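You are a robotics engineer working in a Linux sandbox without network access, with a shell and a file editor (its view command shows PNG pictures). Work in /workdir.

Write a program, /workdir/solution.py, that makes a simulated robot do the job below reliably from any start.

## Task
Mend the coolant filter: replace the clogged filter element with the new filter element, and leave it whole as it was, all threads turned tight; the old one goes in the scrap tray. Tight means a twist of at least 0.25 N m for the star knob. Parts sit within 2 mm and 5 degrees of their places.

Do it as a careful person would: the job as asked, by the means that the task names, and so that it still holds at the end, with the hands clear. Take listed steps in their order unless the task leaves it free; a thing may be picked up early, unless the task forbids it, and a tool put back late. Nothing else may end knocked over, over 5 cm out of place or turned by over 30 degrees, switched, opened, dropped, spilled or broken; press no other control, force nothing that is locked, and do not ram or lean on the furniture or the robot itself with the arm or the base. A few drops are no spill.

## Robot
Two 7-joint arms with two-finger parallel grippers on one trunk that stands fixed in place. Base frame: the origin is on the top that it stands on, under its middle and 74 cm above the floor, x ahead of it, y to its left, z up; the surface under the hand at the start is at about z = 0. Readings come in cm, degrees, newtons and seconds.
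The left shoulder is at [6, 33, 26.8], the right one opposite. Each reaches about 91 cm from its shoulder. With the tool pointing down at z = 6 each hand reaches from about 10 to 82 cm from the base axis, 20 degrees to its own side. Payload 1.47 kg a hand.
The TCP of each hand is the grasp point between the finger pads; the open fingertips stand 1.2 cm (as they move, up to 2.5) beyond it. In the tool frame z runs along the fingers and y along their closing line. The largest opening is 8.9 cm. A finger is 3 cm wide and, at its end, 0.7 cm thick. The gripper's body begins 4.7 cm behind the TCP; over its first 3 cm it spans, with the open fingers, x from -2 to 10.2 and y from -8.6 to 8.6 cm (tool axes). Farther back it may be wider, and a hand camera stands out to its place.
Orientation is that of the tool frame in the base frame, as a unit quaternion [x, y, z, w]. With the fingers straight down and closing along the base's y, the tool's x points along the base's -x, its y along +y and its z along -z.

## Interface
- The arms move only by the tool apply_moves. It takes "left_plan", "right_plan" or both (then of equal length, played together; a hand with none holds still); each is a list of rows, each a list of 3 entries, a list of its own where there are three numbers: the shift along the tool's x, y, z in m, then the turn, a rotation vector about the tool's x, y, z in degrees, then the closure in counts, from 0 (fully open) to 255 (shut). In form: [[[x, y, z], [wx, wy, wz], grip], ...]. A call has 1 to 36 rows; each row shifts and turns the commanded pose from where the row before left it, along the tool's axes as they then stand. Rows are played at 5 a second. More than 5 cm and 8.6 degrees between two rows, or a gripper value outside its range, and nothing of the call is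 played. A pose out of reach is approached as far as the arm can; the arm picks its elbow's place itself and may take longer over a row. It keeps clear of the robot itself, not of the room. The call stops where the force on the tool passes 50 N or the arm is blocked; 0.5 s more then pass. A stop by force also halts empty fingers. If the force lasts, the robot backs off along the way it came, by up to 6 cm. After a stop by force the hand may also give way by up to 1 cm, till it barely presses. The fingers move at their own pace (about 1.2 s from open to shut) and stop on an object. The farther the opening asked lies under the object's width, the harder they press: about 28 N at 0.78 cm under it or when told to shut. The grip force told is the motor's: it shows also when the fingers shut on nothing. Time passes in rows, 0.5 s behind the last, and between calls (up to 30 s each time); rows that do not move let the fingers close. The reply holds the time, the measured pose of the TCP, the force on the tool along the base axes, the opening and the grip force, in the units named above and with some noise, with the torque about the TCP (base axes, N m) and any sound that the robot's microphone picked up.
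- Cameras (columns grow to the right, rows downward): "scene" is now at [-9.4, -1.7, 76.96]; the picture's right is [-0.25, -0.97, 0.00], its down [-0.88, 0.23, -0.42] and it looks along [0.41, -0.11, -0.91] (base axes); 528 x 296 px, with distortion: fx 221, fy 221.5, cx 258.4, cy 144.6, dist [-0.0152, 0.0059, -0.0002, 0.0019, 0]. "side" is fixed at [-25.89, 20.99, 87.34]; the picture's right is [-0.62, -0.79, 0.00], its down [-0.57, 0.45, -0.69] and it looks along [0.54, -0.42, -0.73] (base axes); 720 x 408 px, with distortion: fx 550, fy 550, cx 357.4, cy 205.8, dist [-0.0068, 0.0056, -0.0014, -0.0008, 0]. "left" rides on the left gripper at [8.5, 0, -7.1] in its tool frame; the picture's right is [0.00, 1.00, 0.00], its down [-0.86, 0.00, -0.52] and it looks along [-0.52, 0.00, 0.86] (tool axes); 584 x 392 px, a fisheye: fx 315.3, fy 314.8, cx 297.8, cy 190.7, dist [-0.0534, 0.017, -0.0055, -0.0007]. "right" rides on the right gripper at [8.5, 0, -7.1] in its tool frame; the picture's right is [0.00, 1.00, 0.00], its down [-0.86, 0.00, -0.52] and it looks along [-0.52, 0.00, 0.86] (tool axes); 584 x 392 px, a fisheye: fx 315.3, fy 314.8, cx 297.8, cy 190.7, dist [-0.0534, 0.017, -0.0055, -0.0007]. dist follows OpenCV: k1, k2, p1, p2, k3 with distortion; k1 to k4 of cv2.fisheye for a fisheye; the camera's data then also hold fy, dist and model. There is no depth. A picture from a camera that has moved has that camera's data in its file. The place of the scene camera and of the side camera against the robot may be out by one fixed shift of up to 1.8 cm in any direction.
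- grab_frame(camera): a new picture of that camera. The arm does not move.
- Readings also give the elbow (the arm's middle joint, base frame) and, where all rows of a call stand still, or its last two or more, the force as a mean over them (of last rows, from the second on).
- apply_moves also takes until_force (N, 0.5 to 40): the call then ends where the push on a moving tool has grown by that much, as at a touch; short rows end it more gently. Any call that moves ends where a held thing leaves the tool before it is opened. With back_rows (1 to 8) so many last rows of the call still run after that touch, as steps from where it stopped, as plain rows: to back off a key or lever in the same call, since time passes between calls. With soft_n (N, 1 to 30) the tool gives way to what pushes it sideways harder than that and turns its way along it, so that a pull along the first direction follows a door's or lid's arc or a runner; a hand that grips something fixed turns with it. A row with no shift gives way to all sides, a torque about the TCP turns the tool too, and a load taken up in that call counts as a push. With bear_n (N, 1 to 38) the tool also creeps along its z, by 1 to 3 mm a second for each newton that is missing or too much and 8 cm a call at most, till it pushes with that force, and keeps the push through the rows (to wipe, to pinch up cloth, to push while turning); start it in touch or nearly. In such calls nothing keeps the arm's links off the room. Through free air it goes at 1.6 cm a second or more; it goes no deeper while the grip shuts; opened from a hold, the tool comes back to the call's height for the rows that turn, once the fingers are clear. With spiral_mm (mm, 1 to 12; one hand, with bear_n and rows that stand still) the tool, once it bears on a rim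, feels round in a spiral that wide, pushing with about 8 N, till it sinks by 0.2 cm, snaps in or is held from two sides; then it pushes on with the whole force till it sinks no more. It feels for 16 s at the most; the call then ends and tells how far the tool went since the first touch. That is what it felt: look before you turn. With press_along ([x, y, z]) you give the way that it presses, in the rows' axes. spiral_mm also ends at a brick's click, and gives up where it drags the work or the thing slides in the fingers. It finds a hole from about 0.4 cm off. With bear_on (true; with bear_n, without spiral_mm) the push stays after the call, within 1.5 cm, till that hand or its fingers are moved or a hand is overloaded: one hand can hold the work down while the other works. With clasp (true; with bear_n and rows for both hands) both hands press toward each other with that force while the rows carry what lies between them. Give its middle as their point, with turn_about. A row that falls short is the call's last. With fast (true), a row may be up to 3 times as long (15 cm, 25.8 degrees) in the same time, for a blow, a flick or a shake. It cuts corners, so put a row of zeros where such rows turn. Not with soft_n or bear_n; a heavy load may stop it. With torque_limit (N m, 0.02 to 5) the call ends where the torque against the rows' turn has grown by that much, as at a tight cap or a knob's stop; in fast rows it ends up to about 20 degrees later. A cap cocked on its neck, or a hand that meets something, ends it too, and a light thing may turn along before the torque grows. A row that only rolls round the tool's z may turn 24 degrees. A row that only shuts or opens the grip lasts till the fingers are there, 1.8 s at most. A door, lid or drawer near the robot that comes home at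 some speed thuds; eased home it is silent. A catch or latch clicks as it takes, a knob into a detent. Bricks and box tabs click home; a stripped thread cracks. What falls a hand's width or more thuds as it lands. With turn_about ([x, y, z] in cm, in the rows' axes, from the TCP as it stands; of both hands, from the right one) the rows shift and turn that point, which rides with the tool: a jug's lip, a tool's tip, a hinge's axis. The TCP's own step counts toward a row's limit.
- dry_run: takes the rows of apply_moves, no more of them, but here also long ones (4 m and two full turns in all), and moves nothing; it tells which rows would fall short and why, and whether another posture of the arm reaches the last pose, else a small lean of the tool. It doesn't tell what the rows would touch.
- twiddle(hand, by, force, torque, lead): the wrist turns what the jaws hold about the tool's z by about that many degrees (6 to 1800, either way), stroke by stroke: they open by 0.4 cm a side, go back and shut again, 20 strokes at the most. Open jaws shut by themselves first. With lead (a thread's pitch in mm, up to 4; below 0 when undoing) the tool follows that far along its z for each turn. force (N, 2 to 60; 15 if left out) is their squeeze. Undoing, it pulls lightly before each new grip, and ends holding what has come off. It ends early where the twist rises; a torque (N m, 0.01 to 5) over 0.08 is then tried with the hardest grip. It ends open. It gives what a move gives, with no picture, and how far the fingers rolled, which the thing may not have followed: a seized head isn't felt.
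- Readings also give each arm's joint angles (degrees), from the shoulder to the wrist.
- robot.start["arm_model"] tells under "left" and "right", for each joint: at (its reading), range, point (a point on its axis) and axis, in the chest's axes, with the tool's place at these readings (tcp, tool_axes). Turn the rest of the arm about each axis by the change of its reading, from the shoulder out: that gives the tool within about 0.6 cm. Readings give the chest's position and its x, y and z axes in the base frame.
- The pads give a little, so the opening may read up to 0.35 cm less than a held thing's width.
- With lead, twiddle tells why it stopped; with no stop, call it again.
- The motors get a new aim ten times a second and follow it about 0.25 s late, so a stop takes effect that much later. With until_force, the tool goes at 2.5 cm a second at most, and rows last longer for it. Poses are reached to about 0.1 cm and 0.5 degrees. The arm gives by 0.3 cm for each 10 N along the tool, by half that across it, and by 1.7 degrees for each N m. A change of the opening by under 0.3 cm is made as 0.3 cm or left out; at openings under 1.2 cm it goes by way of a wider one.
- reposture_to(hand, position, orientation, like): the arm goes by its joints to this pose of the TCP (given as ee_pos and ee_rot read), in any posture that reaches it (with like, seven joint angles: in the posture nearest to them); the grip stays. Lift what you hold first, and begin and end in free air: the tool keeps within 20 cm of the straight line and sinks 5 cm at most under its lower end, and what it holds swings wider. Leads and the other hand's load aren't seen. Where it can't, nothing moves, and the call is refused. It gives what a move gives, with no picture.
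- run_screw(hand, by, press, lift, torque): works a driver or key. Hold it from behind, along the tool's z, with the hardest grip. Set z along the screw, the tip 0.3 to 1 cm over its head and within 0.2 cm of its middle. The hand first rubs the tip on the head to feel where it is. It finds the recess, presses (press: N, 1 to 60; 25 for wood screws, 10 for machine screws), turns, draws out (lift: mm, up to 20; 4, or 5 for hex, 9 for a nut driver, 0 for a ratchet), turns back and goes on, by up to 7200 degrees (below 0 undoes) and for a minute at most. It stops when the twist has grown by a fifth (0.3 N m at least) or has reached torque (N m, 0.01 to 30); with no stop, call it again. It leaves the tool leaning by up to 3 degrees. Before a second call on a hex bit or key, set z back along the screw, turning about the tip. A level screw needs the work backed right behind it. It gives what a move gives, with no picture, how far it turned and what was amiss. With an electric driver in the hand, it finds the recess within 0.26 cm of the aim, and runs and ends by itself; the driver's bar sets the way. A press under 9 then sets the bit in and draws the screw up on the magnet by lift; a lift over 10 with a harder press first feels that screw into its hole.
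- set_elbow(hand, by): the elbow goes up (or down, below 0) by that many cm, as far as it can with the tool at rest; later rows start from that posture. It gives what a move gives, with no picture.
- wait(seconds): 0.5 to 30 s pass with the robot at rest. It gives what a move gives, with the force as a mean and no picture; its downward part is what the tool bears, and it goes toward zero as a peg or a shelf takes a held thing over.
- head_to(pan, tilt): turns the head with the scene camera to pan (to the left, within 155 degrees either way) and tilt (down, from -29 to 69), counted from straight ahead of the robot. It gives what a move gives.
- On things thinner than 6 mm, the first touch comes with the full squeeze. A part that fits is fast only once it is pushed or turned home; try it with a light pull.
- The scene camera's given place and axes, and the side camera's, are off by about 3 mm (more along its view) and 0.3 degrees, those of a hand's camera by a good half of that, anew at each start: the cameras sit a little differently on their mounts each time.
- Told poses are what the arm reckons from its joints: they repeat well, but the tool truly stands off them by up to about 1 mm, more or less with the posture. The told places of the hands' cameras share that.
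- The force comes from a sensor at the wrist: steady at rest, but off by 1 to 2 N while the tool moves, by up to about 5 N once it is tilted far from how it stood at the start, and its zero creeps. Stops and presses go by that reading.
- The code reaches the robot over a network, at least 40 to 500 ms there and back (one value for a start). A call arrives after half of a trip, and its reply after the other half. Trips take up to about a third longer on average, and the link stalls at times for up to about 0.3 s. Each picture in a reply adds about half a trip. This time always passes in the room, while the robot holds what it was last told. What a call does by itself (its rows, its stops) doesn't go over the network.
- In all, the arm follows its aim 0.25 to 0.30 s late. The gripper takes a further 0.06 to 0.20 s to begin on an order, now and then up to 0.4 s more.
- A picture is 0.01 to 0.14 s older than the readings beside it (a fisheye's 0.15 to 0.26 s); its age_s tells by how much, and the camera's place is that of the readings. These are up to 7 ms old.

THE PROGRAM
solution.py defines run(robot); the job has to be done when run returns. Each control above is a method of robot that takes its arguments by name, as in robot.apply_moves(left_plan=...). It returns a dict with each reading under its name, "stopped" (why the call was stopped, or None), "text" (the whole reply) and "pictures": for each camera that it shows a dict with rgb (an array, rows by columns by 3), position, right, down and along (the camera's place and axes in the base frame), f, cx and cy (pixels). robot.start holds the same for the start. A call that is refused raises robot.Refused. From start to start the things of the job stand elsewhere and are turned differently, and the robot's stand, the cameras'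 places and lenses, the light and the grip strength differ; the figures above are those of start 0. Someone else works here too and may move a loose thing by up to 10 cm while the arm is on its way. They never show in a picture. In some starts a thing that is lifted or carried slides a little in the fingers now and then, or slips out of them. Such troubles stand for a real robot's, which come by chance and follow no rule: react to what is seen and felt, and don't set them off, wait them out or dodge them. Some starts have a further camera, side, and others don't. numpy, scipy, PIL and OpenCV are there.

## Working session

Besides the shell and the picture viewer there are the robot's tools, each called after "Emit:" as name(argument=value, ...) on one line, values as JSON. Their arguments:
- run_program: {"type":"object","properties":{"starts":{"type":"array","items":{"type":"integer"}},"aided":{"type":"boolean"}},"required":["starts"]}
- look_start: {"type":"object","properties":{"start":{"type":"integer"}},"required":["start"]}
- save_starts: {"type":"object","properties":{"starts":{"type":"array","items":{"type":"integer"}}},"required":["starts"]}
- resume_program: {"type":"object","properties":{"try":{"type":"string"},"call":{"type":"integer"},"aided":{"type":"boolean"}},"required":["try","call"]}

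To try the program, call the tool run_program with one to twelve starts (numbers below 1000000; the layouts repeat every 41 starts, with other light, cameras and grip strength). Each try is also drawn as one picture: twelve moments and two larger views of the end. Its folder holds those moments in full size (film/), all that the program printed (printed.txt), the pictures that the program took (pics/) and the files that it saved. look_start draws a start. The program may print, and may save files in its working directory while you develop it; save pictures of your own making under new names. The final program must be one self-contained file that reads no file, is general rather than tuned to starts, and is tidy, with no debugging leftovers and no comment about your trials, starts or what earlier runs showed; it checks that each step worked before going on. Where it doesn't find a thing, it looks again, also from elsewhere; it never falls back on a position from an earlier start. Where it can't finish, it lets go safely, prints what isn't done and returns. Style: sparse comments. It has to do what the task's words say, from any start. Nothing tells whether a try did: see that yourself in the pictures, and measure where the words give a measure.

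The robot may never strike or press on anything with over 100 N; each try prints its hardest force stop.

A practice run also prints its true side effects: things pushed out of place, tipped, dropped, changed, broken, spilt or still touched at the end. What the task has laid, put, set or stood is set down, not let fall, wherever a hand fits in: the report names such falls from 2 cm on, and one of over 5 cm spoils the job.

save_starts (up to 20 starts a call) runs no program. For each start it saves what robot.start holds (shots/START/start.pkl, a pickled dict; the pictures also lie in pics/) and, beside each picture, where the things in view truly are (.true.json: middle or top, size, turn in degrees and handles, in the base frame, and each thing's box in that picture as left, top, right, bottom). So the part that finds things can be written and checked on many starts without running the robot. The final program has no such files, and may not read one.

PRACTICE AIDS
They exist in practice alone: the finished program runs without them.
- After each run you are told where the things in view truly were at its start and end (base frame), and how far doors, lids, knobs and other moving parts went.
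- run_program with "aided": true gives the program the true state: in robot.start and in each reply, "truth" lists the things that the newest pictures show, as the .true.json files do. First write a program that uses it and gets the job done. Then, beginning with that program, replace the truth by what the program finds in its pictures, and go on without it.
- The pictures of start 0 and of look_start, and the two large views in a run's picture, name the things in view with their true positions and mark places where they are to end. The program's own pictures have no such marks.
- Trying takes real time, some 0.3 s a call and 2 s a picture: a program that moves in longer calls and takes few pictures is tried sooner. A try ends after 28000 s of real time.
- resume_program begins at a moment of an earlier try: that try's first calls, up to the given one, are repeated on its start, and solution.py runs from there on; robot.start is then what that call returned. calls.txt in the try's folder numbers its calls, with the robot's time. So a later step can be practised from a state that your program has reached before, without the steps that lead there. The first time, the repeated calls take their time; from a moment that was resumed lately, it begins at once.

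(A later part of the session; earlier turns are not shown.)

```bash
cd /workdir; sed -n 1,420p src/d_job.py
```

```text
@lru_cache(maxsize=None)
def hand_points(width):
    """Points that fill the hand and the wrist, in the tool frame."""
    boxes = finger_boxes(width) + (((-3, 3), (0, 5.5), (-17, -7.7)), ((-4, 4), (0, 4), (-33, -17)),
                                   ((6.7, 10.2), (0, 1.8), (-9.5, -4.8)), ((3, 7), (0, 0), (-14, -9.5)),
                                   ((-6, -3), (0, 2.5), (-16, -9)))
    grids = [np.meshgrid(*(np.linspace(a, b, int(np.ceil((b - a) / (2.1 if box[2][0] > -10 else 4))) + 1) for a, b in box))
             for box in boxes]
    points = np.vstack([np.stack(grid, -1).reshape(-1, 3) for grid in grids])
    return np.vstack([points, points * [1, -1, 1]])


class Space:
    """Where nothing stands: a point is free if a camera has seen the bench through it or under it."""
    LEVELS = np.array([0, 3.5, 7, 11, 16, 22])
    TALLEST = 28

    def __init__(self):
        self.cells = plane_grid((25, 0), 100, 1.0, 0)
        self.free = np.zeros((len(self.LEVELS),) + self.cells.shape[:2], bool)
        self.free[1:] = (self.cells[..., 0] < 14) & (abs(self.cells[..., 1]) < 42)      # the robot's own place
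        self.room = None

    def distance(self, point):
        return np.linalg.norm((self.cells - point)[..., :2], axis=-1)

    def add_view(self, view):
        bench = cv2.erode(view.maps['bench' if view.eye[2] > 35 else 'bare'] * view.clear, np.ones((3, 3)))
        distance = self.distance(view.eye)
        for k, z in enumerate(self.LEVELS):
            self.free[k:] |= (distance < 2 * (view.eye[2] - z)) & (view.sample(bench, view.project(self.cells + z * UP)) > 0.7)
        self.room = None

    def exempt(self, middle, radius, level):
        """Leave out a thing that is known."""
        self.free[level:] |= self.distance(middle) < radius
        self.room = None

    def clearance(self):
        """For each level the distance from each cell to the nearest thing, below zero inside it."""
        if self.room is None:
            disc = cv2.getStructuringElement(cv2.MORPH_ELLIPSE, (9, 9))
            masks = [self.free[0].astype(np.uint8)]
            masks += [cv2.morphologyEx(free.astype(np.uint8), cv2.MORPH_OPEN, disc) for free in self.free[1:]]
            self.room = np.array([cv2.distanceTransform(m, cv2.DIST_L2, 5) - cv2.distanceTransform(1 - m, cv2.DIST_L2, 5)
                                  for m in masks])
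        return self.room

    def clash(self, points):
        i, j = np.clip(np.round(points - self.cells[0, 0]).astype(int), 0, len(self.cells) - 1).T[:2]
        level = np.maximum(np.searchsorted(self.LEVELS, points[:, 2] - 0.5) - 1, 0)
        depth = np.maximum(np.where(level, 1.5, 0.5) - self.clearance()[level, i, j], 0)
        weight = np.where(points[:, 2] > self.TALLEST, 0.02, np.array([0.5, 0.8, 1.5, 2, 2, 2])[level])
        return np.max(weight * depth) + 0.01 * np.sum(weight * depth)


def slant(axis):
    """Angle of an axis in the tool frame, from straight up the fingers toward the camera."""
    return np.degrees(np.arctan2(axis[0], -axis[2]))


# ---------------------------------------------------------------- the job

LEAN_RANGE = -30, 60
TWISTS = range(-135, 136, 15)
STROKE = 5 * LOBE
SNUG, TIGHT = 0.2, 0.4      # N m


class Missing(Exception):
    """A thing is nowhere to be seen."""


@dataclass
class Move:
    """A pose to work at, the pose to come to it from, and how bad a choice it is."""
    cost: float
    pos: np.ndarray
    rot: Rotation
    hover: np.ndarray
    gap: float
    width: float = 0.0
    way: list = None

    def is_like(self, other):
        return np.linalg.norm(self.pos - other.pos) < 2 and (self.rot * other.rot.inv()).magnitude() < 0.4


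@dataclass
class Load:
    part: Part
    width: float
    pose: Pose              # in the tool frame, as it is believed to be
    taken: Pose             # in the tool frame, as it was taken
    seen: Pose              # in the tool frame, as the camera then showed it
    sure: bool = True


class Job:
    def __init__(self, robot):
        self.robot = robot
        self.arms = [Arm(robot, side) for side in ('left', 'right')]
        self.arm = self.axis = self.tray = self.load = None
        self.where, self.unsure = {}, set()
        self.spoilt_spots, self.spoilt_moves = [], []
        self.space = Space()
        self.tight = False

    # ---- what stands where

    def look(self):
        side = self.arm.side
        view = View(self.robot.grab_frame(camera=side)['pictures'][side], self.arm)
        self.space.add_view(view)
        return view

    def look_past_load(self, view=None):
        view = view or self.look()
        if self.load:
            view.hide(hull_points(self.load.part, self.load.pose, 0.3))
        return view

    def is_on_rod(self, pose):
        return apart(pose.foot, self.axis) < 1 and pose.tilt < 10

    def note(self, part, pose):
        self.where[part] = pose
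        self.unsure.discard(part)
        middle = pose.at(part.height / 2)
        if self.floors(middle) == [0.0]:
            self.space.exempt(middle, part.radius + 1, 0)

    def posts(self, but=None):
        """The filter and the known parts as upright cylinders: middle, radius, top."""
        posts = [(self.axis, 0.6, ROD_TOP), (self.axis, 4.3, BLOCK_TOP)]
        for part, pose in self.where.items():
            if part is not but and not (self.load and self.load.part is part):
                for end in (part.radius, part.height - part.radius) if part.tall and pose.tilt > 30 else (part.height / 2,):
                    posts.append((pose.at(end), part.radius, hull_points(part, pose)[:, 2].max()))
        return posts

    def robot_posts(self):
        return [(np.zeros(3), 5.0, 80)] + [(arm.base, 6.0, 35) for arm in self.arms]

    def strain(self, pos, rot):
        """How badly the arm would be stretched, or folded so that its elbow stands out toward a wall."""
        wrist = self.arm.wrist(pos, rot)
        fold = max(np.clip(apart(self.axis, self.arm.base), 33, 42) - WRIST_OFFSET - np.hypot(*wrist[:2]), 0)
        sideways = max(-self.arm.sign * toward(heading(wrist))[1], 0)
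        return 2 * max(np.linalg.norm(wrist) - REACH, 0) + fold * (0.15 + 0.6 * sideways)

    def clash(self, poses, gap, but=None):
        """How badly the arm would meet things at these poses; the robot keeps clear of itself anyway."""
        points = np.vstack([pos + rot.apply(hand_points(round(gap, 1))) for pos, rot in poses])

        def depth(middle, radius, top):
            inside = radius + 1 - np.linalg.norm((points - middle)[:, :2], axis=1)
            return max(np.minimum(inside, top + 1 - points[:, 2]).max(), 0)

        return self.space.clash(points) + 30 * max(-points[:, 2].min(), 0) + max(self.strain(*pose) for pose in poses) \
            + sum(5 * depth(*post) ** 2 for post in self.posts(but)) + sum(0.4 * depth(*post) for post in self.robot_posts())

    def ways(self, pos, rot):
        """Routes to the pose, the clearest first."""
        arm, hang = self.arm, 2.6
        if apart(pos, arm.pos) < 1.5 and (rot * arm.rot.inv()).magnitude() < 0.1:
            return [[(pos, rot)]]
        if self.load:
            hull = hull_points(self.load.part, self.load.pose)
            askew = abs(slant(self.load.pose.axis)) > 10
            hang = max(hang, np.linalg.norm(hull, axis=1).max() if askew else hull[:, 2].max())
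        heights = max(top for _, _, top in self.posts()) + 1 + hang, Space.TALLEST + hang
        ways = [arm.route(pos, rot, height, twist) for height in heights for twist in ('during', 'before', 'after')]
        costs = [self.clash(way[:-1], arm.width) + 0.4 * i for i, way in enumerate(ways)]
        return [ways[i] for i in np.argsort(costs)]

    def travel(self, pos, rot):
        self.arm.raise_elbow()
        way = next(filter(self.arm.can_follow, self.ways(pos, rot)), None)
        if way is None:
            raise Trouble('the arm finds no way')
        self.arm.follow(way)

    def choose(self, moves, but=None, tries=40, limit=np.inf):
        """The best of the moves that the arm can make, or None."""
        self.arm.raise_elbow()
        for move in moves:
            move.cost += self.clash([(move.pos, move.rot), (move.hover, move.rot)], move.gap, but)
            move.cost += 6 * sum(move.is_like(other) for other in self.spoilt_moves)
        for _ in range(tries):
            move = min(moves, key=lambda m: m.cost, default=None)
            if move is None or move.cost >= limit:
                return None
            move.way = self.ways(move.hover, move.rot)[0]
            if self.arm.can_follow(move.way + [(move.pos, move.rot)]):
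                return move
            for other in moves:
                other.cost += 0.5 * move.is_like(other)
            move.cost = np.inf
        return None

    def survey(self, centre, height, twists=(-120, 0, 120)):
        """Views all round from above a place, or from as near it as the arm works well."""
        arm, views = self.arm, []
        reach = apart(self.axis, arm.base)
        centre = arm.base + np.clip(apart(centre, arm.base), min(reach, 42), max(reach, 56)) * toward(arm.bearing(centre))
        places = [at_height(centre + share * (self.axis - centre), height) for share in (0, 0.4, 1)]
        for twist in sorted(twists, key=lambda t: t * -np.sign(arm.twist + 0.01)):
            moves = [Move(apart(p, centre) / 4, p, attitude(arm.bearing(p) + twist), p, arm.width) for p in places]
            move = self.choose(moves)
            if move and arm.attempt(move.way):
                views.append(self.look_past_load())
        return views

    def lookouts(self, first):
        ring = [self.axis + 18 * toward(self.arm.bearing(self.axis) + a) for a in (90, -90, 0, 180)]
        return [first] + [p for p in [self.axis] + ring if apart(p, first) > 8]

    # ---- finding the filter

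    def choose_arm(self, place):
        arm, idle = self.arms if apart(place, self.arms[0].base) < 64 else self.arms[::-1]
        if arm is not self.arm:
            idle.reposture(idle.base + (54 * toward(-135) if idle.side == 'right' else 40 * toward(0)) + 40 * UP, 0)
            arm.reposture(at_height(place, 36), 120 * np.sign(arm.twist + 0.01))
            self.arm = arm

    def filter_guesses(self):
        arms = {arm.side: arm for arm in self.arms}
        views = [View(picture, arms.get(name)) for name, picture in self.robot.start['pictures'].items()]
        left, right = self.arms
        gaze = 30 * toward(self.robot.start['head pan, tilt'][0])
        stations = [arm.base + 42 * toward(a) for arm, a in ((left, left.bearing(gaze)), (left, -20), (right, -20))]
        for station in [None] + stations:
            if station is not None:
                self.axis = station
                self.choose_arm(station)
                views = self.survey(station, 38)
            found = search(FILTER, views, np.array([30.0, 0, 0]), 75, floor=FILTER.seat, count=8)
            yield from (pose for score, pose in found[:2] if score > 0.3)

    def find_filter(self):
        """Find the rod, and with the same views the error of the hand's camera."""
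        for guess in self.filter_guesses():
            if not any(22 < apart(guess.foot, arm.base) < 66 for arm in self.arms):
                continue
            self.axis = at_height(guess.foot, 0)
            self.choose_arm(self.axis)
            views = self.survey(self.axis, 34)
            found = search(FILTER, views, self.axis, 10, floor=FILTER.seat)
            if not found or found[0][0] < 0.45:
                continue
            pose = found[0][1]
            self.axis = at_height(pose.foot, 0)
            self.space.exempt(self.axis, 8.5, 1)
            close = views + self.survey(self.axis, 22)
            for reaches in ((10, 8, 6, 4), (3, 3, 2, 2)):
                pose, quality = settle(FILTER, close, pose, (1, 1, 0.01), (0.01, 0.01), calibrate=self.arm, reaches=reaches)
            pose, quality = refine(FILTER, close, pose, (1, 1, 0.01), (0.01, 0.01, 15), self.arm, (3, 2, 2))
            if quality > 0.45:
                self.axis = at_height(pose.foot, 0)
                self.where = {p: standing(at_height(self.axis, p.seat)) for p in (OLD, RETAINER, BOWL, COLLAR, KNOB)}
                return views
            self.arm.camera_error = np.zeros(6)
        raise Missing('the filter')

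    # ---- finding the loose things

    def seek_tray(self, views):
        for centre in self.lookouts(self.axis if self.tray is None else self.tray):
            self.tray = find_tray(views, self.axis, 55) if views else None
            if self.tray is not None:
                return self.space.exempt(self.tray, 9, 1)
            views = self.survey(centre, 32)
        raise Missing('the scrap tray')

    def floors(self, place):
        """Heights of what a thing may lie on there."""
        on_tray = self.tray is not None and apart(place, self.tray) < 8
        return [0.0] + [TRAY_FLOOR] * int(on_tray or apart(place, self.axis) < 8) + [BLOCK_TOP] * int(apart(place, self.axis) < 5.5)

    def candidates(self, part, views, centre, radius):
        found = []
        for floor in {*self.floors(centre), *[BLOCK_TOP] * int(apart(centre, self.axis) < radius)} - {BLOCK_TOP * part.tall} | {0.0}:
            middle, extent = (self.axis, 5.5) if floor == BLOCK_TOP and radius > 6 else (centre, radius)
            found += [f for f in search(part, views, middle, extent, part.rests, floor, 8)
                      if floor in self.floors(f[1].at(part.height / 2))]
        others = [(pose.at(p.height / 2), p.radius) for p, pose in self.where.items()
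                  if p is not part and p not in self.unsure and not self.is_on_rod(pose)]
        others += [(self.axis, 3 + part.radius if part.tall else 2.2)] + [post[:2] for post in self.robot_posts()]
        return sorted((f for f in found if f[0] > 0.25 and
                       all(apart(f[1].at(part.height / 2), middle) > r for middle, r in others)), key=lambda f: -f[0])

    def on_rod(self, part, views):
        """The part's pose if it is on the rod, at whatever height."""
        poses = [standing(at_height(self.axis, z)) for z in np.arange(part.seat, min(part.seat + 4.5, ROD_TOP + 0.2), 0.25)]
        score, guess = max(((likeness(part, views, p), p) for p in poses), key=lambda f: f[0])
        for play, tilt in ((0.04, 0.01), (0.25, 3)):
            pose, quality = settle(part, views, guess, (play, play, 0.4), (tilt, tilt))
            if score > 0.4 and quality > 0.4:
                return standing(at_height(self.axis, pose.foot[2] if pose.foot[2] > part.seat + 0.35 else part.seat))
        return None

    @staticmethod
    def measure(part, views, guess):
        level = abs(guess.tilt - 90) > 80
        doubts = ((0.5, 0.5, 0.02), (0.01, 0.01)) if level else ((0.25, 0.25, 0.25), (5, 5))
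        pose, quality = settle(part, views, guess, *doubts)
        score = likeness(part, views, pose)
        return (score + 0.5 * quality if score > 0.4 and quality > 0.35 else 0), pose

    def inspect(self, part, place, far_views):
        """Look at a place closely from up to three sides; the part's pose if it is there."""
        views, yaws = [], []
        for _ in range(3):
            moves = []
            for twist in TWISTS[::2]:
                yaw = self.arm.bearing(place) + twist
                if all(abs(wrap(yaw - other)) > 75 for other in yaws):
                    for away in (-10, -5, 1, 7, 13):
                        pos = at_height(place + away * toward(yaw), 20)
                        cost = abs(away - 0.7 * part.height) / 4 + abs(twist - self.arm.twist) / 200 - abs(twist) / 150
                        moves.append(Move(cost, pos, attitude(yaw), pos, self.arm.width))
            move = self.choose(moves, tries=6, limit=4.5)
            if move is None or not self.arm.attempt(move.way):
                break
            views.append(self.look())
            yaws.append(heading(move.rot.apply([1, 0, 0])))
        views += far_views * (len(views) < 2)
        fits = [self.measure(part, views, pose) for _, pose in self.candidates(part, views, place, 4)[:5]]
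        score, pose = max(fits, key=lambda f: f[0], default=(0, None))
        return pose if score else None

    def seek(self, part):
        """Look for a part, first where it was last, then all over the bench."""
        self.arm.grip(MAX_OPEN)
        last = self.where[part].at(part.height / 2) if part in self.where else self.axis
        tried = []
        for centre in self.lookouts(last):
            views = self.survey(centre, 30)
            pose = self.on_rod(part, views) if views and apart(centre, self.axis) < 12 else None
            found = [(score, guess.at(part.height / 2)) for score, guess in self.candidates(part, views, centre, 45)]
            places = []
            for _, place in sorted(found, key=lambda f: apart(f[1], last) / 150 - f[0]):
                if all(apart(place, other) > 3 for other in tried + places):
                    places.append(place)
            for place in places[:2]:
                if pose is None:
                    tried.append(place)
                    pose = self.inspect(part, place, views)
            if pose:
                return self.note(part, pose)
        raise Missing(f'the {part.name}')

    def confirm(self, part):
        """Measure the part from where the hand is; False if it is not as and about where it should be."""
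        views, known = [self.look()], self.where[part]
        if self.is_on_rod(known):
            pose = self.on_rod(part, views)
        else:
            if abs(known.tilt - 90) > 80:
                floor = known.foot[2] - part.sag(known.tilt)
                found = search(part, views, known.foot, 3, (180 * round(known.tilt / 180),), floor)
                known = found[0][1] if found else known
            score, pose = self.measure(part, views, known)
            middle = pose.at(part.height / 2)
            sight = middle - views[0].eye
            pose = Pose(pose.foot + sight * (known.at(part.height / 2) - middle)[2] / sight[2], pose.rot) if score else None
        if pose is None:
            self.unsure.add(part)
        else:
            self.note(part, pose)
        return pose is not None

    # ---- taking hold

    def grasps(self, part, pose):
        bearing, tilt = self.arm.bearing(pose.foot), pose.tilt
        if self.is_on_rod(pose):
            twists, leans = [-STROKE / 2 if part is KNOB else 0], [0]
        elif abs(tilt - 90) > 80:
            twists, leans = TWISTS, [0, 15, -15, 30, -30, 45, 60]
        else:
            twists = [t for t in wrap(heading(pose.axis) - bearing + np.array([0, 180])) if abs(t) < 165]
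            leans = [-32, -20, 0, 15, 30, 45, 60] + [lean for lean in (tilt, -tilt) if -33 < lean < 60]
        floor = pose.foot[2] - part.sag(tilt)
        for twist in twists:
            for lean in leans:
                rot = attitude(bearing + twist, lean)
                side, fingers = rot.apply([1, 0, 0]), rot.apply(UP)
                askew = slant(rot.inv().apply(pose.axis))
                if abs(askew) < 3:
                    pos, gap, width = pose.at(part.hold + PAD), part.gap, part.width
                else:
                    point = pose.at(part.height / 2)
                    if part.tall and abs(tilt - 90) > 80:
                        point = at_height(point, floor + part.hold)
                    pos, width = point - fingers, 2 * part.radius - 0.05
                    gap = max(part.gap, width + 1.6)
                short = floor + 0.1 - (pos[2] + finger_reach(width) * fingers[2] - 1.5 * abs(side[2]))
                if short > 0 and abs(askew) >= 3 and lean:
                    slide = min(1.0, short / abs(side[2]))
                    pos, short = pos + slide * np.sign(lean) * side, short - slide * abs(side[2])
                pos = pos + max(short, 0) * fingers / fingers[2]
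                cost = abs(twist) / 100 + abs(lean) / 30 + 3 * (abs(askew) >= 3) + abs(askew) / 15 \
                    + abs(askew - np.clip(askew, *LEAN_RANGE)) / 3
                hover = pos - 5.5 * fingers
                hover[2] = max(hover[2], (ROD_TOP + 4) * self.is_on_rod(pose))
                yield Move(cost, pos, rot, hover, gap, width)

    def grasp(self, part):
        arm = self.arm
        for _ in range(4):
            if part in self.unsure or part not in self.where:
                self.seek(part)
            planned = self.where[part]
            move = self.choose(list(self.grasps(part, planned)), part, limit=100)
            if move is None:
                self.unsure.add(part)
```

```bash
cd /workdir; sed -n 421,800p src/d_job.py
```

```text
                raise Trouble(f'the {part.name} is out of reach')
            arm.grip(move.gap)
            arm.follow(move.way)
            if self.confirm(part):
                shift = self.where[part].at(part.height / 2) - planned.at(part.height / 2)
                if np.linalg.norm(shift) < 0.8:
                    break
        else:
            raise Trouble(f'the {part.name} is not where it seemed to be')

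        pos, fingers = move.pos + shift, move.rot.apply(UP)
        if self.is_on_rod(planned):
            arm.raise_elbow()
        arm.follow([(move.hover + shift, move.rot)])
        touched = arm.feel(pos, move.rot, 5.5)
        if touched and np.linalg.norm(arm.pos - pos) > 0.4:
            self.spoilt_moves.append(move)
            self.let_be(part, move.gap, 'the fingers met something')
        if touched:
            pos = pos + ((arm.pos - pos) @ fingers - 0.25) * fingers
        arm.trim(pos, move.rot)
        arm.grip(0)
        if abs(arm.width - move.width) > 0.35:
            self.let_be(part, move.gap, 'the fingers did not close on it')
        self.note_load(part, self.where[part], move.gap)

    def let_be(self, part, gap, why):
        self.release(gap)
        self.confirm(part)
        raise Trouble(f'{part.name}: {why}')

    def note_load(self, part, pose, gap):
        taken = Pose(self.arm.pos, self.arm.rot).inv() * pose
        along = slant(taken.axis)
        rot = Rotation.from_euler('y', 180 - along, degrees=True)
        taken = Pose(taken.at(part.height / 2) * [1, 0, 1] - rot.apply(part.height / 2 * UP), rot)
        seen, quality = self.in_hand(part, self.look(), taken)
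        if quality > 0.4 and np.linalg.norm(seen.at(part.height / 2) - taken.at(part.height / 2)) > 0.7:
            self.let_be(part, gap, 'it sits badly in the fingers')
        if part is KNOB:
            taken.foot[1] = np.clip(seen.at(part.hold)[1], -0.12, 0.12)
        self.load = Load(part, self.arm.width, taken, taken, seen if quality > 0.3 else taken)

    @staticmethod
    def in_hand(part, view, guess):
        """The held part's pose in the tool frame, and how well it fits."""
        doubts = (0.3, 0.1, 0.3), (0.7, 5)
        pose, quality = settle(part, [view], view.tool * guess, *doubts)
        if quality > 0.55 and not part.tall:
            return view.tool.inv() * pose, quality
        patch = Patch(view, part, (view.tool * guess).at(part.height / 2), 0.5 * part.radius + 1.2, 56)
        pivot = guess.at(part.hold)
        slid = [view.tool * Pose(pivot + turn.apply(guess.foot - pivot) + [x, 0, z], turn * guess.rot)
                for turn in Rotation.from_euler('y', np.arange(-24, 25, 8)[:, None], degrees=True)
                for x in (-0.6, -0.3, 0, 0.3, 0.6) for z in (-0.3, 0, 0.3, 0.6, 0.9, 1.3)]
        starts = sorted(slid, key=lambda p: -patch.score(p)[0])[:4]
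        starts += [view.tool * Pose(guess.foot + z * UP, guess.rot) for z in (0.4, 0.8)]
        other, other_quality = max((settle(part, [view], start, *doubts) for start in starts), key=lambda f: f[1])
        if other_quality > quality + 0.08:
            pose, quality = other, other_quality
        return view.tool.inv() * pose, quality

    def holding(self):
        return self.load is not None and self.arm.width > 0.6

    def check_load(self):
        """Allow for a slide in the fingers; gives the view of what lies beyond the load."""
        load = self.load
        if not self.holding():
            raise Trouble(f'the {load.part.name} slipped out')
        view = self.look()
        seen, quality = self.in_hand(load.part, view, load.seen)
        middle = load.part.height / 2
        shift = (seen.at(middle) - load.seen.at(middle)) * [1, 0, 1]
        sight = unit(seen.at(middle) - (view.tool.inv() * standing(view.eye)).foot)
        turn = wrap(slant(seen.axis) - slant(load.seen.axis))
        load.sure = quality > 0.3 and abs(self.arm.width - load.width) < 0.3
        load.pose = load.taken
        if load.sure and (np.linalg.norm(shift - 0.7 * (shift @ sight) * sight) > 0.22 or abs(turn) > 4):
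            rot = Rotation.from_euler('y', -turn * (abs(turn) > 2), degrees=True) * load.taken.rot
            load.pose = Pose(load.taken.at(middle) + shift - rot.apply(middle * UP), rot)
        return self.look_past_load(view)

    def lift(self):
        arm, part = self.arm, self.load.part
        pose = Pose(arm.pos, arm.rot) * self.load.pose
        if self.is_on_rod(pose):
            arm.follow([(arm.pos + max(ROD_TOP + 1 - pose.foot[2], 0.5) * UP, arm.rot)], step=1.5)
        else:
            arm.follow([arm.above(arm.pos - 4 * arm.rot.apply(UP), arm.rot, 0)], step=2.0)

    def release(self, gap):
        arm = self.arm
        arm.grip(gap)
        self.load = None
        goal = arm.pos - 5.5 * arm.rot.apply(UP)
        if apart(arm.pos, self.axis) < 2:
            goal[2] = max(goal[2], ROD_TOP + 4)
        arm.follow([(goal, arm.rot)], step=2.5)

    def take(self, part):
        self.grasp(part)
        if part is KNOB and self.is_on_rod(self.where[part]):
            self.unscrew()
        self.lift()

    # ---- setting down

    def free_spots(self, part):
        cells, distance = self.space.cells, self.space.distance
        room, wide_room = self.space.clearance()[[0, 3]]
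        extra = [(spot, 2, 0) for spot in self.spoilt_spots] + [(self.tray, 8, 0)]
        for middle, radius, top in self.posts(part) + self.robot_posts() + extra:
            room = np.minimum(room, distance(middle) - radius - 3 * (top > 7))
        reach = distance(self.arm.base)
        cost = 0.3 * distance(self.axis) + 2 * np.maximum(7 - room, 0) + 0.5 * np.maximum(14 - wide_room, 0) \
            + np.maximum(12 - cells[..., 0], 0) + 2 * np.maximum(reach - 56, 0) \
            + 1.2 * np.maximum(np.clip(apart(self.axis, self.arm.base), 33, 42) - reach, 0)
        if part.tall and part is not NEW:
            cost += 0.8 * np.maximum(20 - distance(self.where[NEW].foot), 0)
        cost[room < part.radius + 2] = np.inf
        for _ in range(6):
            best = np.unravel_index(cost.argmin(), cost.shape)
            if np.isfinite(cost[best]):
                yield cost[best], cells[best]
                cost[distance(cells[best]) < 6] = np.inf

    def landings(self, places, leeway=(0,)):
        """Moves that set the load on one of the places, as nearly upright as the wrist allows."""
        part, held = self.load.part, self.load.pose
        askew = slant(held.axis)
        left_over = abs(askew - np.clip(askew, *LEAN_RANGE))
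        rest = min([r for r in part.rests if r > left_over - 12] + [180])
        lean = np.clip(askew - np.sign(askew) * rest, *LEAN_RANGE)
        for cost, place in places:
            for twist in TWISTS:
                for extra in leeway:
                    rot = attitude(self.arm.bearing(place) + twist, lean + extra)
                    lowest = min(rot.apply(hull_points(part, held))[:, 2].min(),
                                 rot.apply(hand_points(round(self.arm.width, 1)))[:, 2].min())
                    pos = place - at_height(rot.apply(held.at(part.height / 2)), lowest)
                    yield Move(cost + abs(twist) / 100 + abs(extra) / 3, pos, rot, pos + 7 * UP, self.load.width + 2)

    def lower_onto(self, colour, places, leeway=(0,)):
        """Set the load down on one of the places; False if that is not free and of this colour."""
        arm, part = self.arm, self.load.part
        move = self.choose(list(self.landings(places, leeway)), limit=200)
        if move is None:
            raise Trouble(f'no place for the {part.name} is in reach')
        place = min((p for _, p in places), key=lambda p: apart(p, move.pos + move.rot.apply(self.load.pose.at(part.height / 2))))
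        arm.follow(move.way)
        planned = self.load.pose
        view = self.check_load()
        disc = plane_grid(place, part.radius + 1.5, 0.4, place[2])
        fit, clear = (m[np.linalg.norm(disc - place, axis=-1) < part.radius + 1.5] for m in view.plan_view([colour], disc))
        if clear.sum() > 8 and (fit > 0.4).sum() < 0.88 * (clear > 0.4).sum():
            self.spoilt_spots.append(place)
            return False
        if self.load.pose is not planned:
            move = min(self.landings([(0, place)], leeway), key=lambda m: (m.rot * move.rot.inv()).magnitude())
        arm.follow([(move.pos + (1.2 if self.load.sure else 3) * UP, move.rot)], step=2.5)
        if not arm.feel(move.pos - 1.2 * UP, move.rot, 4) and not arm.feel(move.pos - 2.5 * UP, move.rot, 4):
            raise Trouble(f'the {part.name} did not touch down')
        if not self.holding():
            raise Trouble(f'the {part.name} slipped out')
        pose = Pose(arm.pos, arm.rot) * self.load.pose
        rest = min(part.rests, key=lambda r: abs(r - pose.tilt))
        self.where[part] = resting(part, at_height(pose.at(part.height / 2), place[2]), rest, heading(pose.axis))
        turned_up = abs(slant(self.load.pose.axis)) > 35 and rest == 0 and part is BOWL
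        self.release(min(max(part.gap, self.load.width + 1.6), MAX_OPEN))
        if self.confirm(part) and turned_up:
            self.unsure.add(part)
        return True

    def set_down(self):
        for _ in range(4):
            if self.lower_onto('bench', list(self.free_spots(self.load.part))):
                return
        raise Trouble('there is no free place on the bench')

    def scrap(self):
        for _ in range(3):
            places = [(0, self.tray)] + [(2, self.tray + 2.2 * toward(a)) for a in range(0, 360, 60)]
            places = [(cost + max(22 - apart(p, self.arm.base), 0), p) for cost, p in places]
            if self.lower_onto('red', places, leeway=(0, -15, 15, -30)):
                return
            self.seek_tray(self.survey(self.tray, 30))
        raise Trouble('the tray is not where it seemed to be')

    # ---- the rod and its thread

    def fit(self):
        arm, part = self.arm, self.load.part
        if abs(slant(self.load.pose.axis)) > 8:
            return self.set_down()
        yaw = arm.bearing(self.axis) + (3 * LOBE if part is KNOB else 0)
        hole = part.height if part is BOWL else 0

        def above(foot_height):
            rot = attitude(yaw, slant(self.load.pose.axis))
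            return at_height(self.axis, foot_height + hole) - rot.apply(self.load.pose.at(hole)), rot

        self.travel(*above(ROD_TOP + 1.2))
        arm.raise_elbow()
        self.check_load()
        off = self.load.pose.at(part.hold) - self.load.taken.at(part.hold)
        if not self.load.sure or abs(slant(self.load.pose.axis)) > 6 or abs(off[0]) > 0.5 or off[2] > part.height / 4 + 0.15:
            return self.set_down()
        arm.trim(*above(ROD_TOP + 0.5))
        pos, rot = above(part.seat)
        arm.feel(pos - 0.6 * UP, rot, 6)
        if part is KNOB:
            self.screw_on()
        else:
            for _ in range(3):
                if arm.pos[2] - pos[2] < 0.3 or not self.holding():
                    break
                arm.play(arm.still(10), bear_n=8, spiral_mm=4)
                arm.feel(at_height(arm.pos, pos[2] - 0.6), arm.rot, 6)
            if not self.holding() or arm.pos[2] - pos[2] + part.seat > ROD_TOP - 0.4:
                raise Trouble(f'the {part.name} did not go onto the rod')
        self.where[part] = standing(at_height(self.axis, part.seat))
        self.release(part.gap)
        self.confirm(part)

    def is_loose(self):
        """Pull lightly at the knob."""
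        arm = self.arm
        before = arm.pos[2]
        arm.play([[[0, 0, -0.0025], [0, 0, 0], arm.closure]] + arm.still(3))
        loose = arm.pos[2] - before > 0.16
        if not loose:
            arm.play([[[0, 0, 0.0025], [0, 0, 0], arm.closure]])
        return loose

    def new_grip(self, twist):
        """Let go of the knob and take it again near this twist, a whole number of lobes on."""
        arm = self.arm
        turn = LOBE * round((arm.twist - twist) / LOBE)
        arm.closure = counts(KNOB.gap)
        if not arm.play(arm.still(3) + arm.roll(turn, follow_thread=False) if turn else arm.still(3)):
            raise Trouble('the hand could not turn back round the knob')
        arm.grip(0)
        if abs(arm.width - KNOB.width) > 0.35:
            self.let_be(KNOB, KNOB.gap, 'it is not between the fingers')

    def unscrew(self):
        arm, load, start = self.arm, self.load, self.arm.pos[2]
        self.load = None
        for stroke in range(16):
            if stroke:
                self.new_grip(-STROKE / 2)
            arm.play(arm.roll(-STROKE) + arm.still(2))
            if self.is_loose():
                risen = standing(self.where[KNOB].foot + (arm.pos[2] - start) * UP)
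                self.load = load
                return self.note_load(KNOB, risen, KNOB.gap)
        self.let_be(KNOB, KNOB.gap, 'it does not come off')

    def screw_on(self):
        arm = self.arm
        arm.play(arm.roll(6 * LOBE, follow_thread=False) + arm.still(2), bear_n=5)
        arm.play([[[0, 0, -0.001], [0, 0, 0], arm.closure]] + arm.still(2))
        if not self.holding() or self.is_loose():
            raise Trouble('the knob did not take the thread')
        self.load = None
        self.where[KNOB] = standing(at_height(self.axis, KNOB.seat))
        self.tight = snug = False
        for _ in range(20):
            self.new_grip(STROKE / 2 * (0.3 if snug else 1))
            arm.play(arm.roll(70, step=2) if snug else arm.roll(STROKE), torque_limit=TIGHT if snug else SNUG)
            stiff = 'torque' in (arm.state['stopped'] or '')
            if snug and stiff:
                self.tight = True
                return
            snug = stiff
        self.let_be(KNOB, KNOB.gap, 'it does not get tight')

    # ---- the steps

    def is_seated(self, part):
        pose = self.where[part]
        return self.is_on_rod(pose) and pose.foot[2] == part.seat and (part is not KNOB or self.tight)

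    def is_aside(self, part):
        return apart(self.where[part].at(part.height / 2), self.axis) > 7

    def is_scrapped(self, part):
        return apart(self.where[part].at(part.height / 2), self.tray) < 5.5

    def recover(self):
        """After a mishap: note a lost load, or set down what is still held."""
        load = self.load
        if load and self.holding():
            self.lift()
            self.set_down()
        elif load:
            self.where[load.part] = standing(at_height(self.arm.pos, 0))
            self.unsure.add(load.part)
            self.load = None

    def step(self, part, put, done):
        for attempt in range(9):
            try:
                if attempt % 3 == 2:
                    self.arm.reposture(at_height(self.axis, 38), 0)
                self.recover()
                if part in self.unsure or part not in self.where:
                    self.seek(part)
                    if done == self.is_scrapped:
                        self.seek_tray(self.survey(self.tray, 30))
                if done(part):
                    return
                self.take(part)
                put()
            except (Trouble, self.robot.Refused) as trouble:
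                print(f'Trying again: {trouble}')
        raise Trouble(f'the {part.name} could not be brought to its place')

    def steps(self):
        yield 'find the filter, the tray and the new element', self.look_round
        for part in (KNOB, COLLAR, BOWL, RETAINER):
            yield f'take off the {part.name}', partial(self.step, part, self.set_down, self.is_aside)
        yield 'put the clogged element in the tray', partial(self.step, OLD, self.scrap, self.is_scrapped)
        for part in (NEW, RETAINER, BOWL, COLLAR, KNOB):
            yield f'fit the {part.name}', partial(self.step, part, self.fit, self.is_seated)
        yield 'check that the clogged element is in the tray', self.check_tray

    def look_round(self):
        views = self.find_filter()
        self.seek_tray(views)
        found = [f for f in search(NEW, views, self.axis, 45, count=10) if f[0] > 0.47 and apart(f[1].foot, self.axis) > 4]
        if found:
            self.note(NEW, found[0][1])
        else:
            self.seek(NEW)

    def check_tray(self):
        views = self.survey(self.tray, 26, twists=(0,))
        found = search(OLD, views, self.where[OLD].at(OLD.height / 2), 1.5, OLD.rests, TRAY_FLOOR)
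        tray = find_tray(views, self.tray, 12) if views else None
        if not found or found[0][0] < 0.35 or tray is None or apart(tray, self.tray) > 3:
            self.unsure.add(OLD)
            self.step(OLD, self.scrap, self.is_scrapped)

    def withdraw(self):
        if self.arm is None:
            return
        for _ in range(2):
            try:
                self.recover()
            except (Trouble, self.robot.Refused):
                pass
        if not self.holding():
            self.arm.grip(MAX_OPEN)
        self.arm.attempt([self.arm.above(self.arm.pos, self.arm.rot, 30)])


def run(robot):
    job = Job(robot)
    steps = list(job.steps())
    try:
        while steps:
            steps[0][1]()
            steps.pop(0)
        print('The filter has its new element, and the knob is tight.')
    except (Trouble, Missing, robot.Refused) as problem:
        print(f'Stopped: {"cannot find " * isinstance(problem, Missing)}{problem}')
        print('Not done: ' + '; '.join(name for name, _ in steps))
    job.withdraw()
```

```bash
cd /workdir; cat build.py; cat dev/wrap.py; cat dev/inj.py; ls; ls runs 2>/dev/null | tail -3
```

```text
import sys,pickle,zlib,base64
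src=''.join(open(f'src/{f}.py').read() for f in ('a_head','b1_parts','b2_vision','c_arm','d_job'))
if sys.argv[1:]!=['final']:
    conf={}; extra=''
    for a in sys.argv[1:]:
        k,v=a.split('=')
        if k=='resume':
            run,i=v.split(':'); n,d=pickle.load(open(f'runs/{run}/ck{i}.pkl','rb')); conf.update(step=int(i),n0=n,state=base64.b64encode(zlib.compress(pickle.dumps(d))).decode()); print('resume at call',n)
        elif k=='with': extra+=open(f'dev/{v}.py').read()
        else: conf[k]=eval(v)
    src+=f'\nCONF = {conf!r}\n'+open('dev/wrap.py').read()+extra
open('solution.py','w').write(src); compile(src,'solution.py','exec')


# ================================================================ dev wrapper
import json, time, sys, pickle, base64, zlib, traceback
np.set_printoptions(precision=2, suppress=True, linewidth=200)
ALL = {p.name: p for p in (KNOB, COLLAR, BOWL, RETAINER, OLD, NEW)}
class Cap(BaseException): pass
class Spy:
    def __init__(s, r):
        s.r = r; s.start = r.start; s.Refused = r.Refused; s.log = open('log.txt', 'w'); s.n = CONF.get('n0', 0); s.pics = []; s.last = r.start
        s.t0 = time.time(); s.T = {}; s.seen = set(); s.dry = 0; s.job = None; s.cur = 0; s.real = {}
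    def say(s, *a):
        print(f'[{s.n} t{s.last["time"]:.0f}]', *a, flush=True); print('#', *a, file=s.log); s.log.flush()
    def __getattr__(s, name):
        def f(**k):
            s.n += 1
            if time.time() - s.t0 > CONF.get('cap', 2400) or s.n > 3500: raise Cap()
            fr = sys._getframe(1); who = []
            while fr:
                if fr.f_code.co_name not in ('f', 'play', 'follow', 'run', 'step', 'w', 'real_run', '<module>') and 'self' in fr.f_locals and isinstance(fr.f_locals['self'], (Job, Arm)): who.append(fr.f_code.co_name)
                fr = fr.f_back
            who = '<'.join(who[:4]); t = time.time()
            try: o = getattr(s.r, name)(**k)
            except s.Refused as e:
                print(s.n, who, name, 'REFUSED', e, file=s.log); raise
            s.real[name] = s.real.get(name, 0) + time.time() - t
            if name == 'grab_frame':
                s.seen = {t['name'] for t in o.get('truth') or []}; s.T.update({t['name']: t for t in o.get('truth') or []})
                j = s.job
                s.pics.append(dict(n=s.n, cam=k['camera'], label=who, truth=o.get('truth'), err=list(j.arm.camera_error), load=j.load and j.load.part.name, state={a: b for a, b in s.last.items() if a.startswith(('left_', 'right_', 'time'))})); json.dump(s.pics, open('pics.json', 'w'))
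                print(s.n, who, 'PIC', file=s.log)
            elif name == 'dry_run':
                if 'fall short' in o['text']: print(s.n, who, 'dry', o['text'][:170].replace('\n', ' '), file=s.log)
            else:
                s.last = o; h = 'right' if 'right_plan' in k or k.get('hand') == 'right' else 'left'
                extra = [l for l in o['text'].split('\n') if not l.startswith(('left_', 'right_', 'time:', 'chest', 'head pan', 'left joints allow', 'right joints allow'))]
                print(s.n, who, name[:5], h[0], {a: b for a, b in k.items() if 'plan' not in a and a not in ('hand', 'like', 'orientation', 'position')} or '', 't', o['time'], o[h + '_ee_pos'], 'F', o.get(h + '_mean force', o[h + '_wrist_force']), 'Tz', o[h + '_ft_torque'][2], 'w', o[h + '_gripper_width'], o[h + '_grip_force'], 'J', [round(x) for x in o[h + '_joint angles']], ' / '.join(extra)[:260], file=s.log)
            s.log.flush(); return o
        return f
    def err(s, part, pose):
        t = s.T.get(part.name)
        if pose is None or t is None: return f'{pose and pose.at(part.height / 2)} truth {t and (t["centre"], t["tilt"])}'
        return f'{pose.at(part.height / 2)} err {pose.at(part.height / 2) - t["centre"]} tilt {pose.tilt:.0f}/{t["tilt"]}' + ('' if part.name in s.seen else ' (unseen)')
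def dump(j):
    return dict(where={p.name: (q.foot, q.rot.as_quat()) for p, q in j.where.items()}, unsure=[p.name for p in j.unsure], side=j.arm.side, err=j.arm.camera_error, closure=j.arm.closure,
                rest={k: v for k, v in vars(j).items() if k not in ('robot', 'arms', 'arm', 'where', 'unsure', 'space', 'load', 'spoilt_moves')}, free=j.space.free)
def undump(j, d):
    j.where = {ALL[n]: Pose(f, Rotation.from_quat(q)) for n, (f, q) in d['where'].items()}; j.unsure = {ALL[n] for n in d['unsure']}
    j.arm = next(a for a in j.arms if a.side == d['side']); j.arm.camera_error = d['err']; j.arm.closure = d['closure']; vars(j).update(d['rest']); j.space.free = d['free']
def after(name, fn):
    orig = getattr(Job, name)
    def w(self, *a, **k):
        o = orig(self, *a, **k); fn(self, self.robot, o, *a); return o
    setattr(Job, name, w)
def held(j): return Pose(j.arm.pos, j.arm.rot) * j.load.pose
after('find_filter', lambda j, s, o: s.say('axis', j.axis, 'err', j.axis[:2] - s.T['filter bowl']['centre'][:2] if 'filter bowl' in s.T else '', 'cam', j.arm.camera_error[:3], np.degrees(j.arm.camera_error[3:])))
after('seek_tray', lambda j, s, o, *a: s.say('tray', j.tray, s.T.get('scrap tray', {}).get('centre')))
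after('seek', lambda j, s, o, p: s.say('seek', p.name, s.err(p, j.where[p])))
after('inspect', lambda j, s, o, p, place, *a: s.say('  inspect', p.name, place, '->', s.err(p, o)))
after('confirm', lambda j, s, o, p: s.say('  confirm', p.name, o, s.err(p, j.where[p])))
after('note_load', lambda j, s, o, p, *a: s.say('  took', p.name, 'w', j.arm.width, s.err(p, held(j)), 'seen-taken', j.load.seen.at(p.height / 2) - j.load.taken.at(p.height / 2), round(slant(j.load.seen.axis) - slant(j.load.taken.axis), 1)))
after('check_load', lambda j, s, o: s.say('  load', j.load.part.name, 'w', j.arm.width, s.err(j.load.part, held(j)), 'SLID' * (j.load.pose is not j.load.taken), 'UNSURE' * (not j.load.sure)))
_init, _steps = Job.__init__, Job.steps
def init(self, robot):
    _init(self, robot); robot.job = self
    if 'state' in CONF: undump(self, pickle.loads(zlib.decompress(base64.b64decode(CONF['state']))))
def steps(self):
    def one(i, name, fn):
        s = self.robot; s.cur = i; s.say(f'STEP {i} {name}  real {time.time() - s.t0:.0f}')
        if i: pickle.dump((s.n, dump(self)), open(f'ck{i}.pkl', 'wb'))
        if i >= CONF.get('stop', 99): raise Cap()
        fn()
    for i, (name, fn) in enumerate(_steps(self)):
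        if i >= CONF.get('step', 0): yield name, partial(one, i, name, fn)
Job.__init__, Job.steps = init, steps
real_run = run
def run(robot):
    out = sys.stdout; sys.stdout = open('notes.txt', 'w'); s = Spy(robot)
    if CONF.get('noside'): s.start = {**s.start, 'pictures': {k: v for k, v in s.start['pictures'].items() if k != 'side'}}
    try: real_run(s)
    except Cap: print('CAP reached')
    except Exception: traceback.print_exc(file=sys.stdout)
    s.say('END real', round(time.time() - s.t0), {k: round(v) for k, v in s.real.items()}, 'cpu', round(time.process_time()))
    sys.stdout.close(); sys.stdout = out; print(''.join(l[:110].rstrip() + '\n' for l in open('notes.txt') if not l.startswith(('[', '  ')))[-500:])

import random
_play = Arm.play
def play(self, rows, **options):
    s = self.robot; j = s.job
    if not hasattr(s.start, 'x') and 'plan' not in vars(s):
        s.rng = random.Random(int(s.start['pictures']['scene']['rgb'].sum()) + CONF.get('seed', 0)); s.plan = set(s.rng.sample(CONF.get('among', list(range(1, 11))), CONF.get('drops', 3))); s.say('drops planned', s.plan)
    who = [f.name for f in traceback.extract_stack()[-6:]]
    if j.load and self.width > 0.6 and s.cur in s.plan and len(rows) > 8 and not options and ('travel' in who or 'lower_onto' in who):
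        s.plan.discard(s.cur); k = s.rng.randint(4, len(rows) - 2); wide = counts(min(self.width + 1.5, MAX_OPEN))
        _play(self, rows[:k - 2] + [[r[0], r[1], wide] for r in rows[k - 2:k]] + [[[0, 0, 0], [0, 0, 0], wide]] * 2)
        _play(self, self.still(1)); self.state = s.wait(seconds=2); s.say('DROP', j.load.part.name, 'at', self.pos)
        return False
    return _play(self, rows, **options)
Arm.play = play
build.py
dev
my_k.png
my_plan.png
pics
runs
shots
solution.py
src
src_014
start0
v
017_start6
017_start7
017_start9
```

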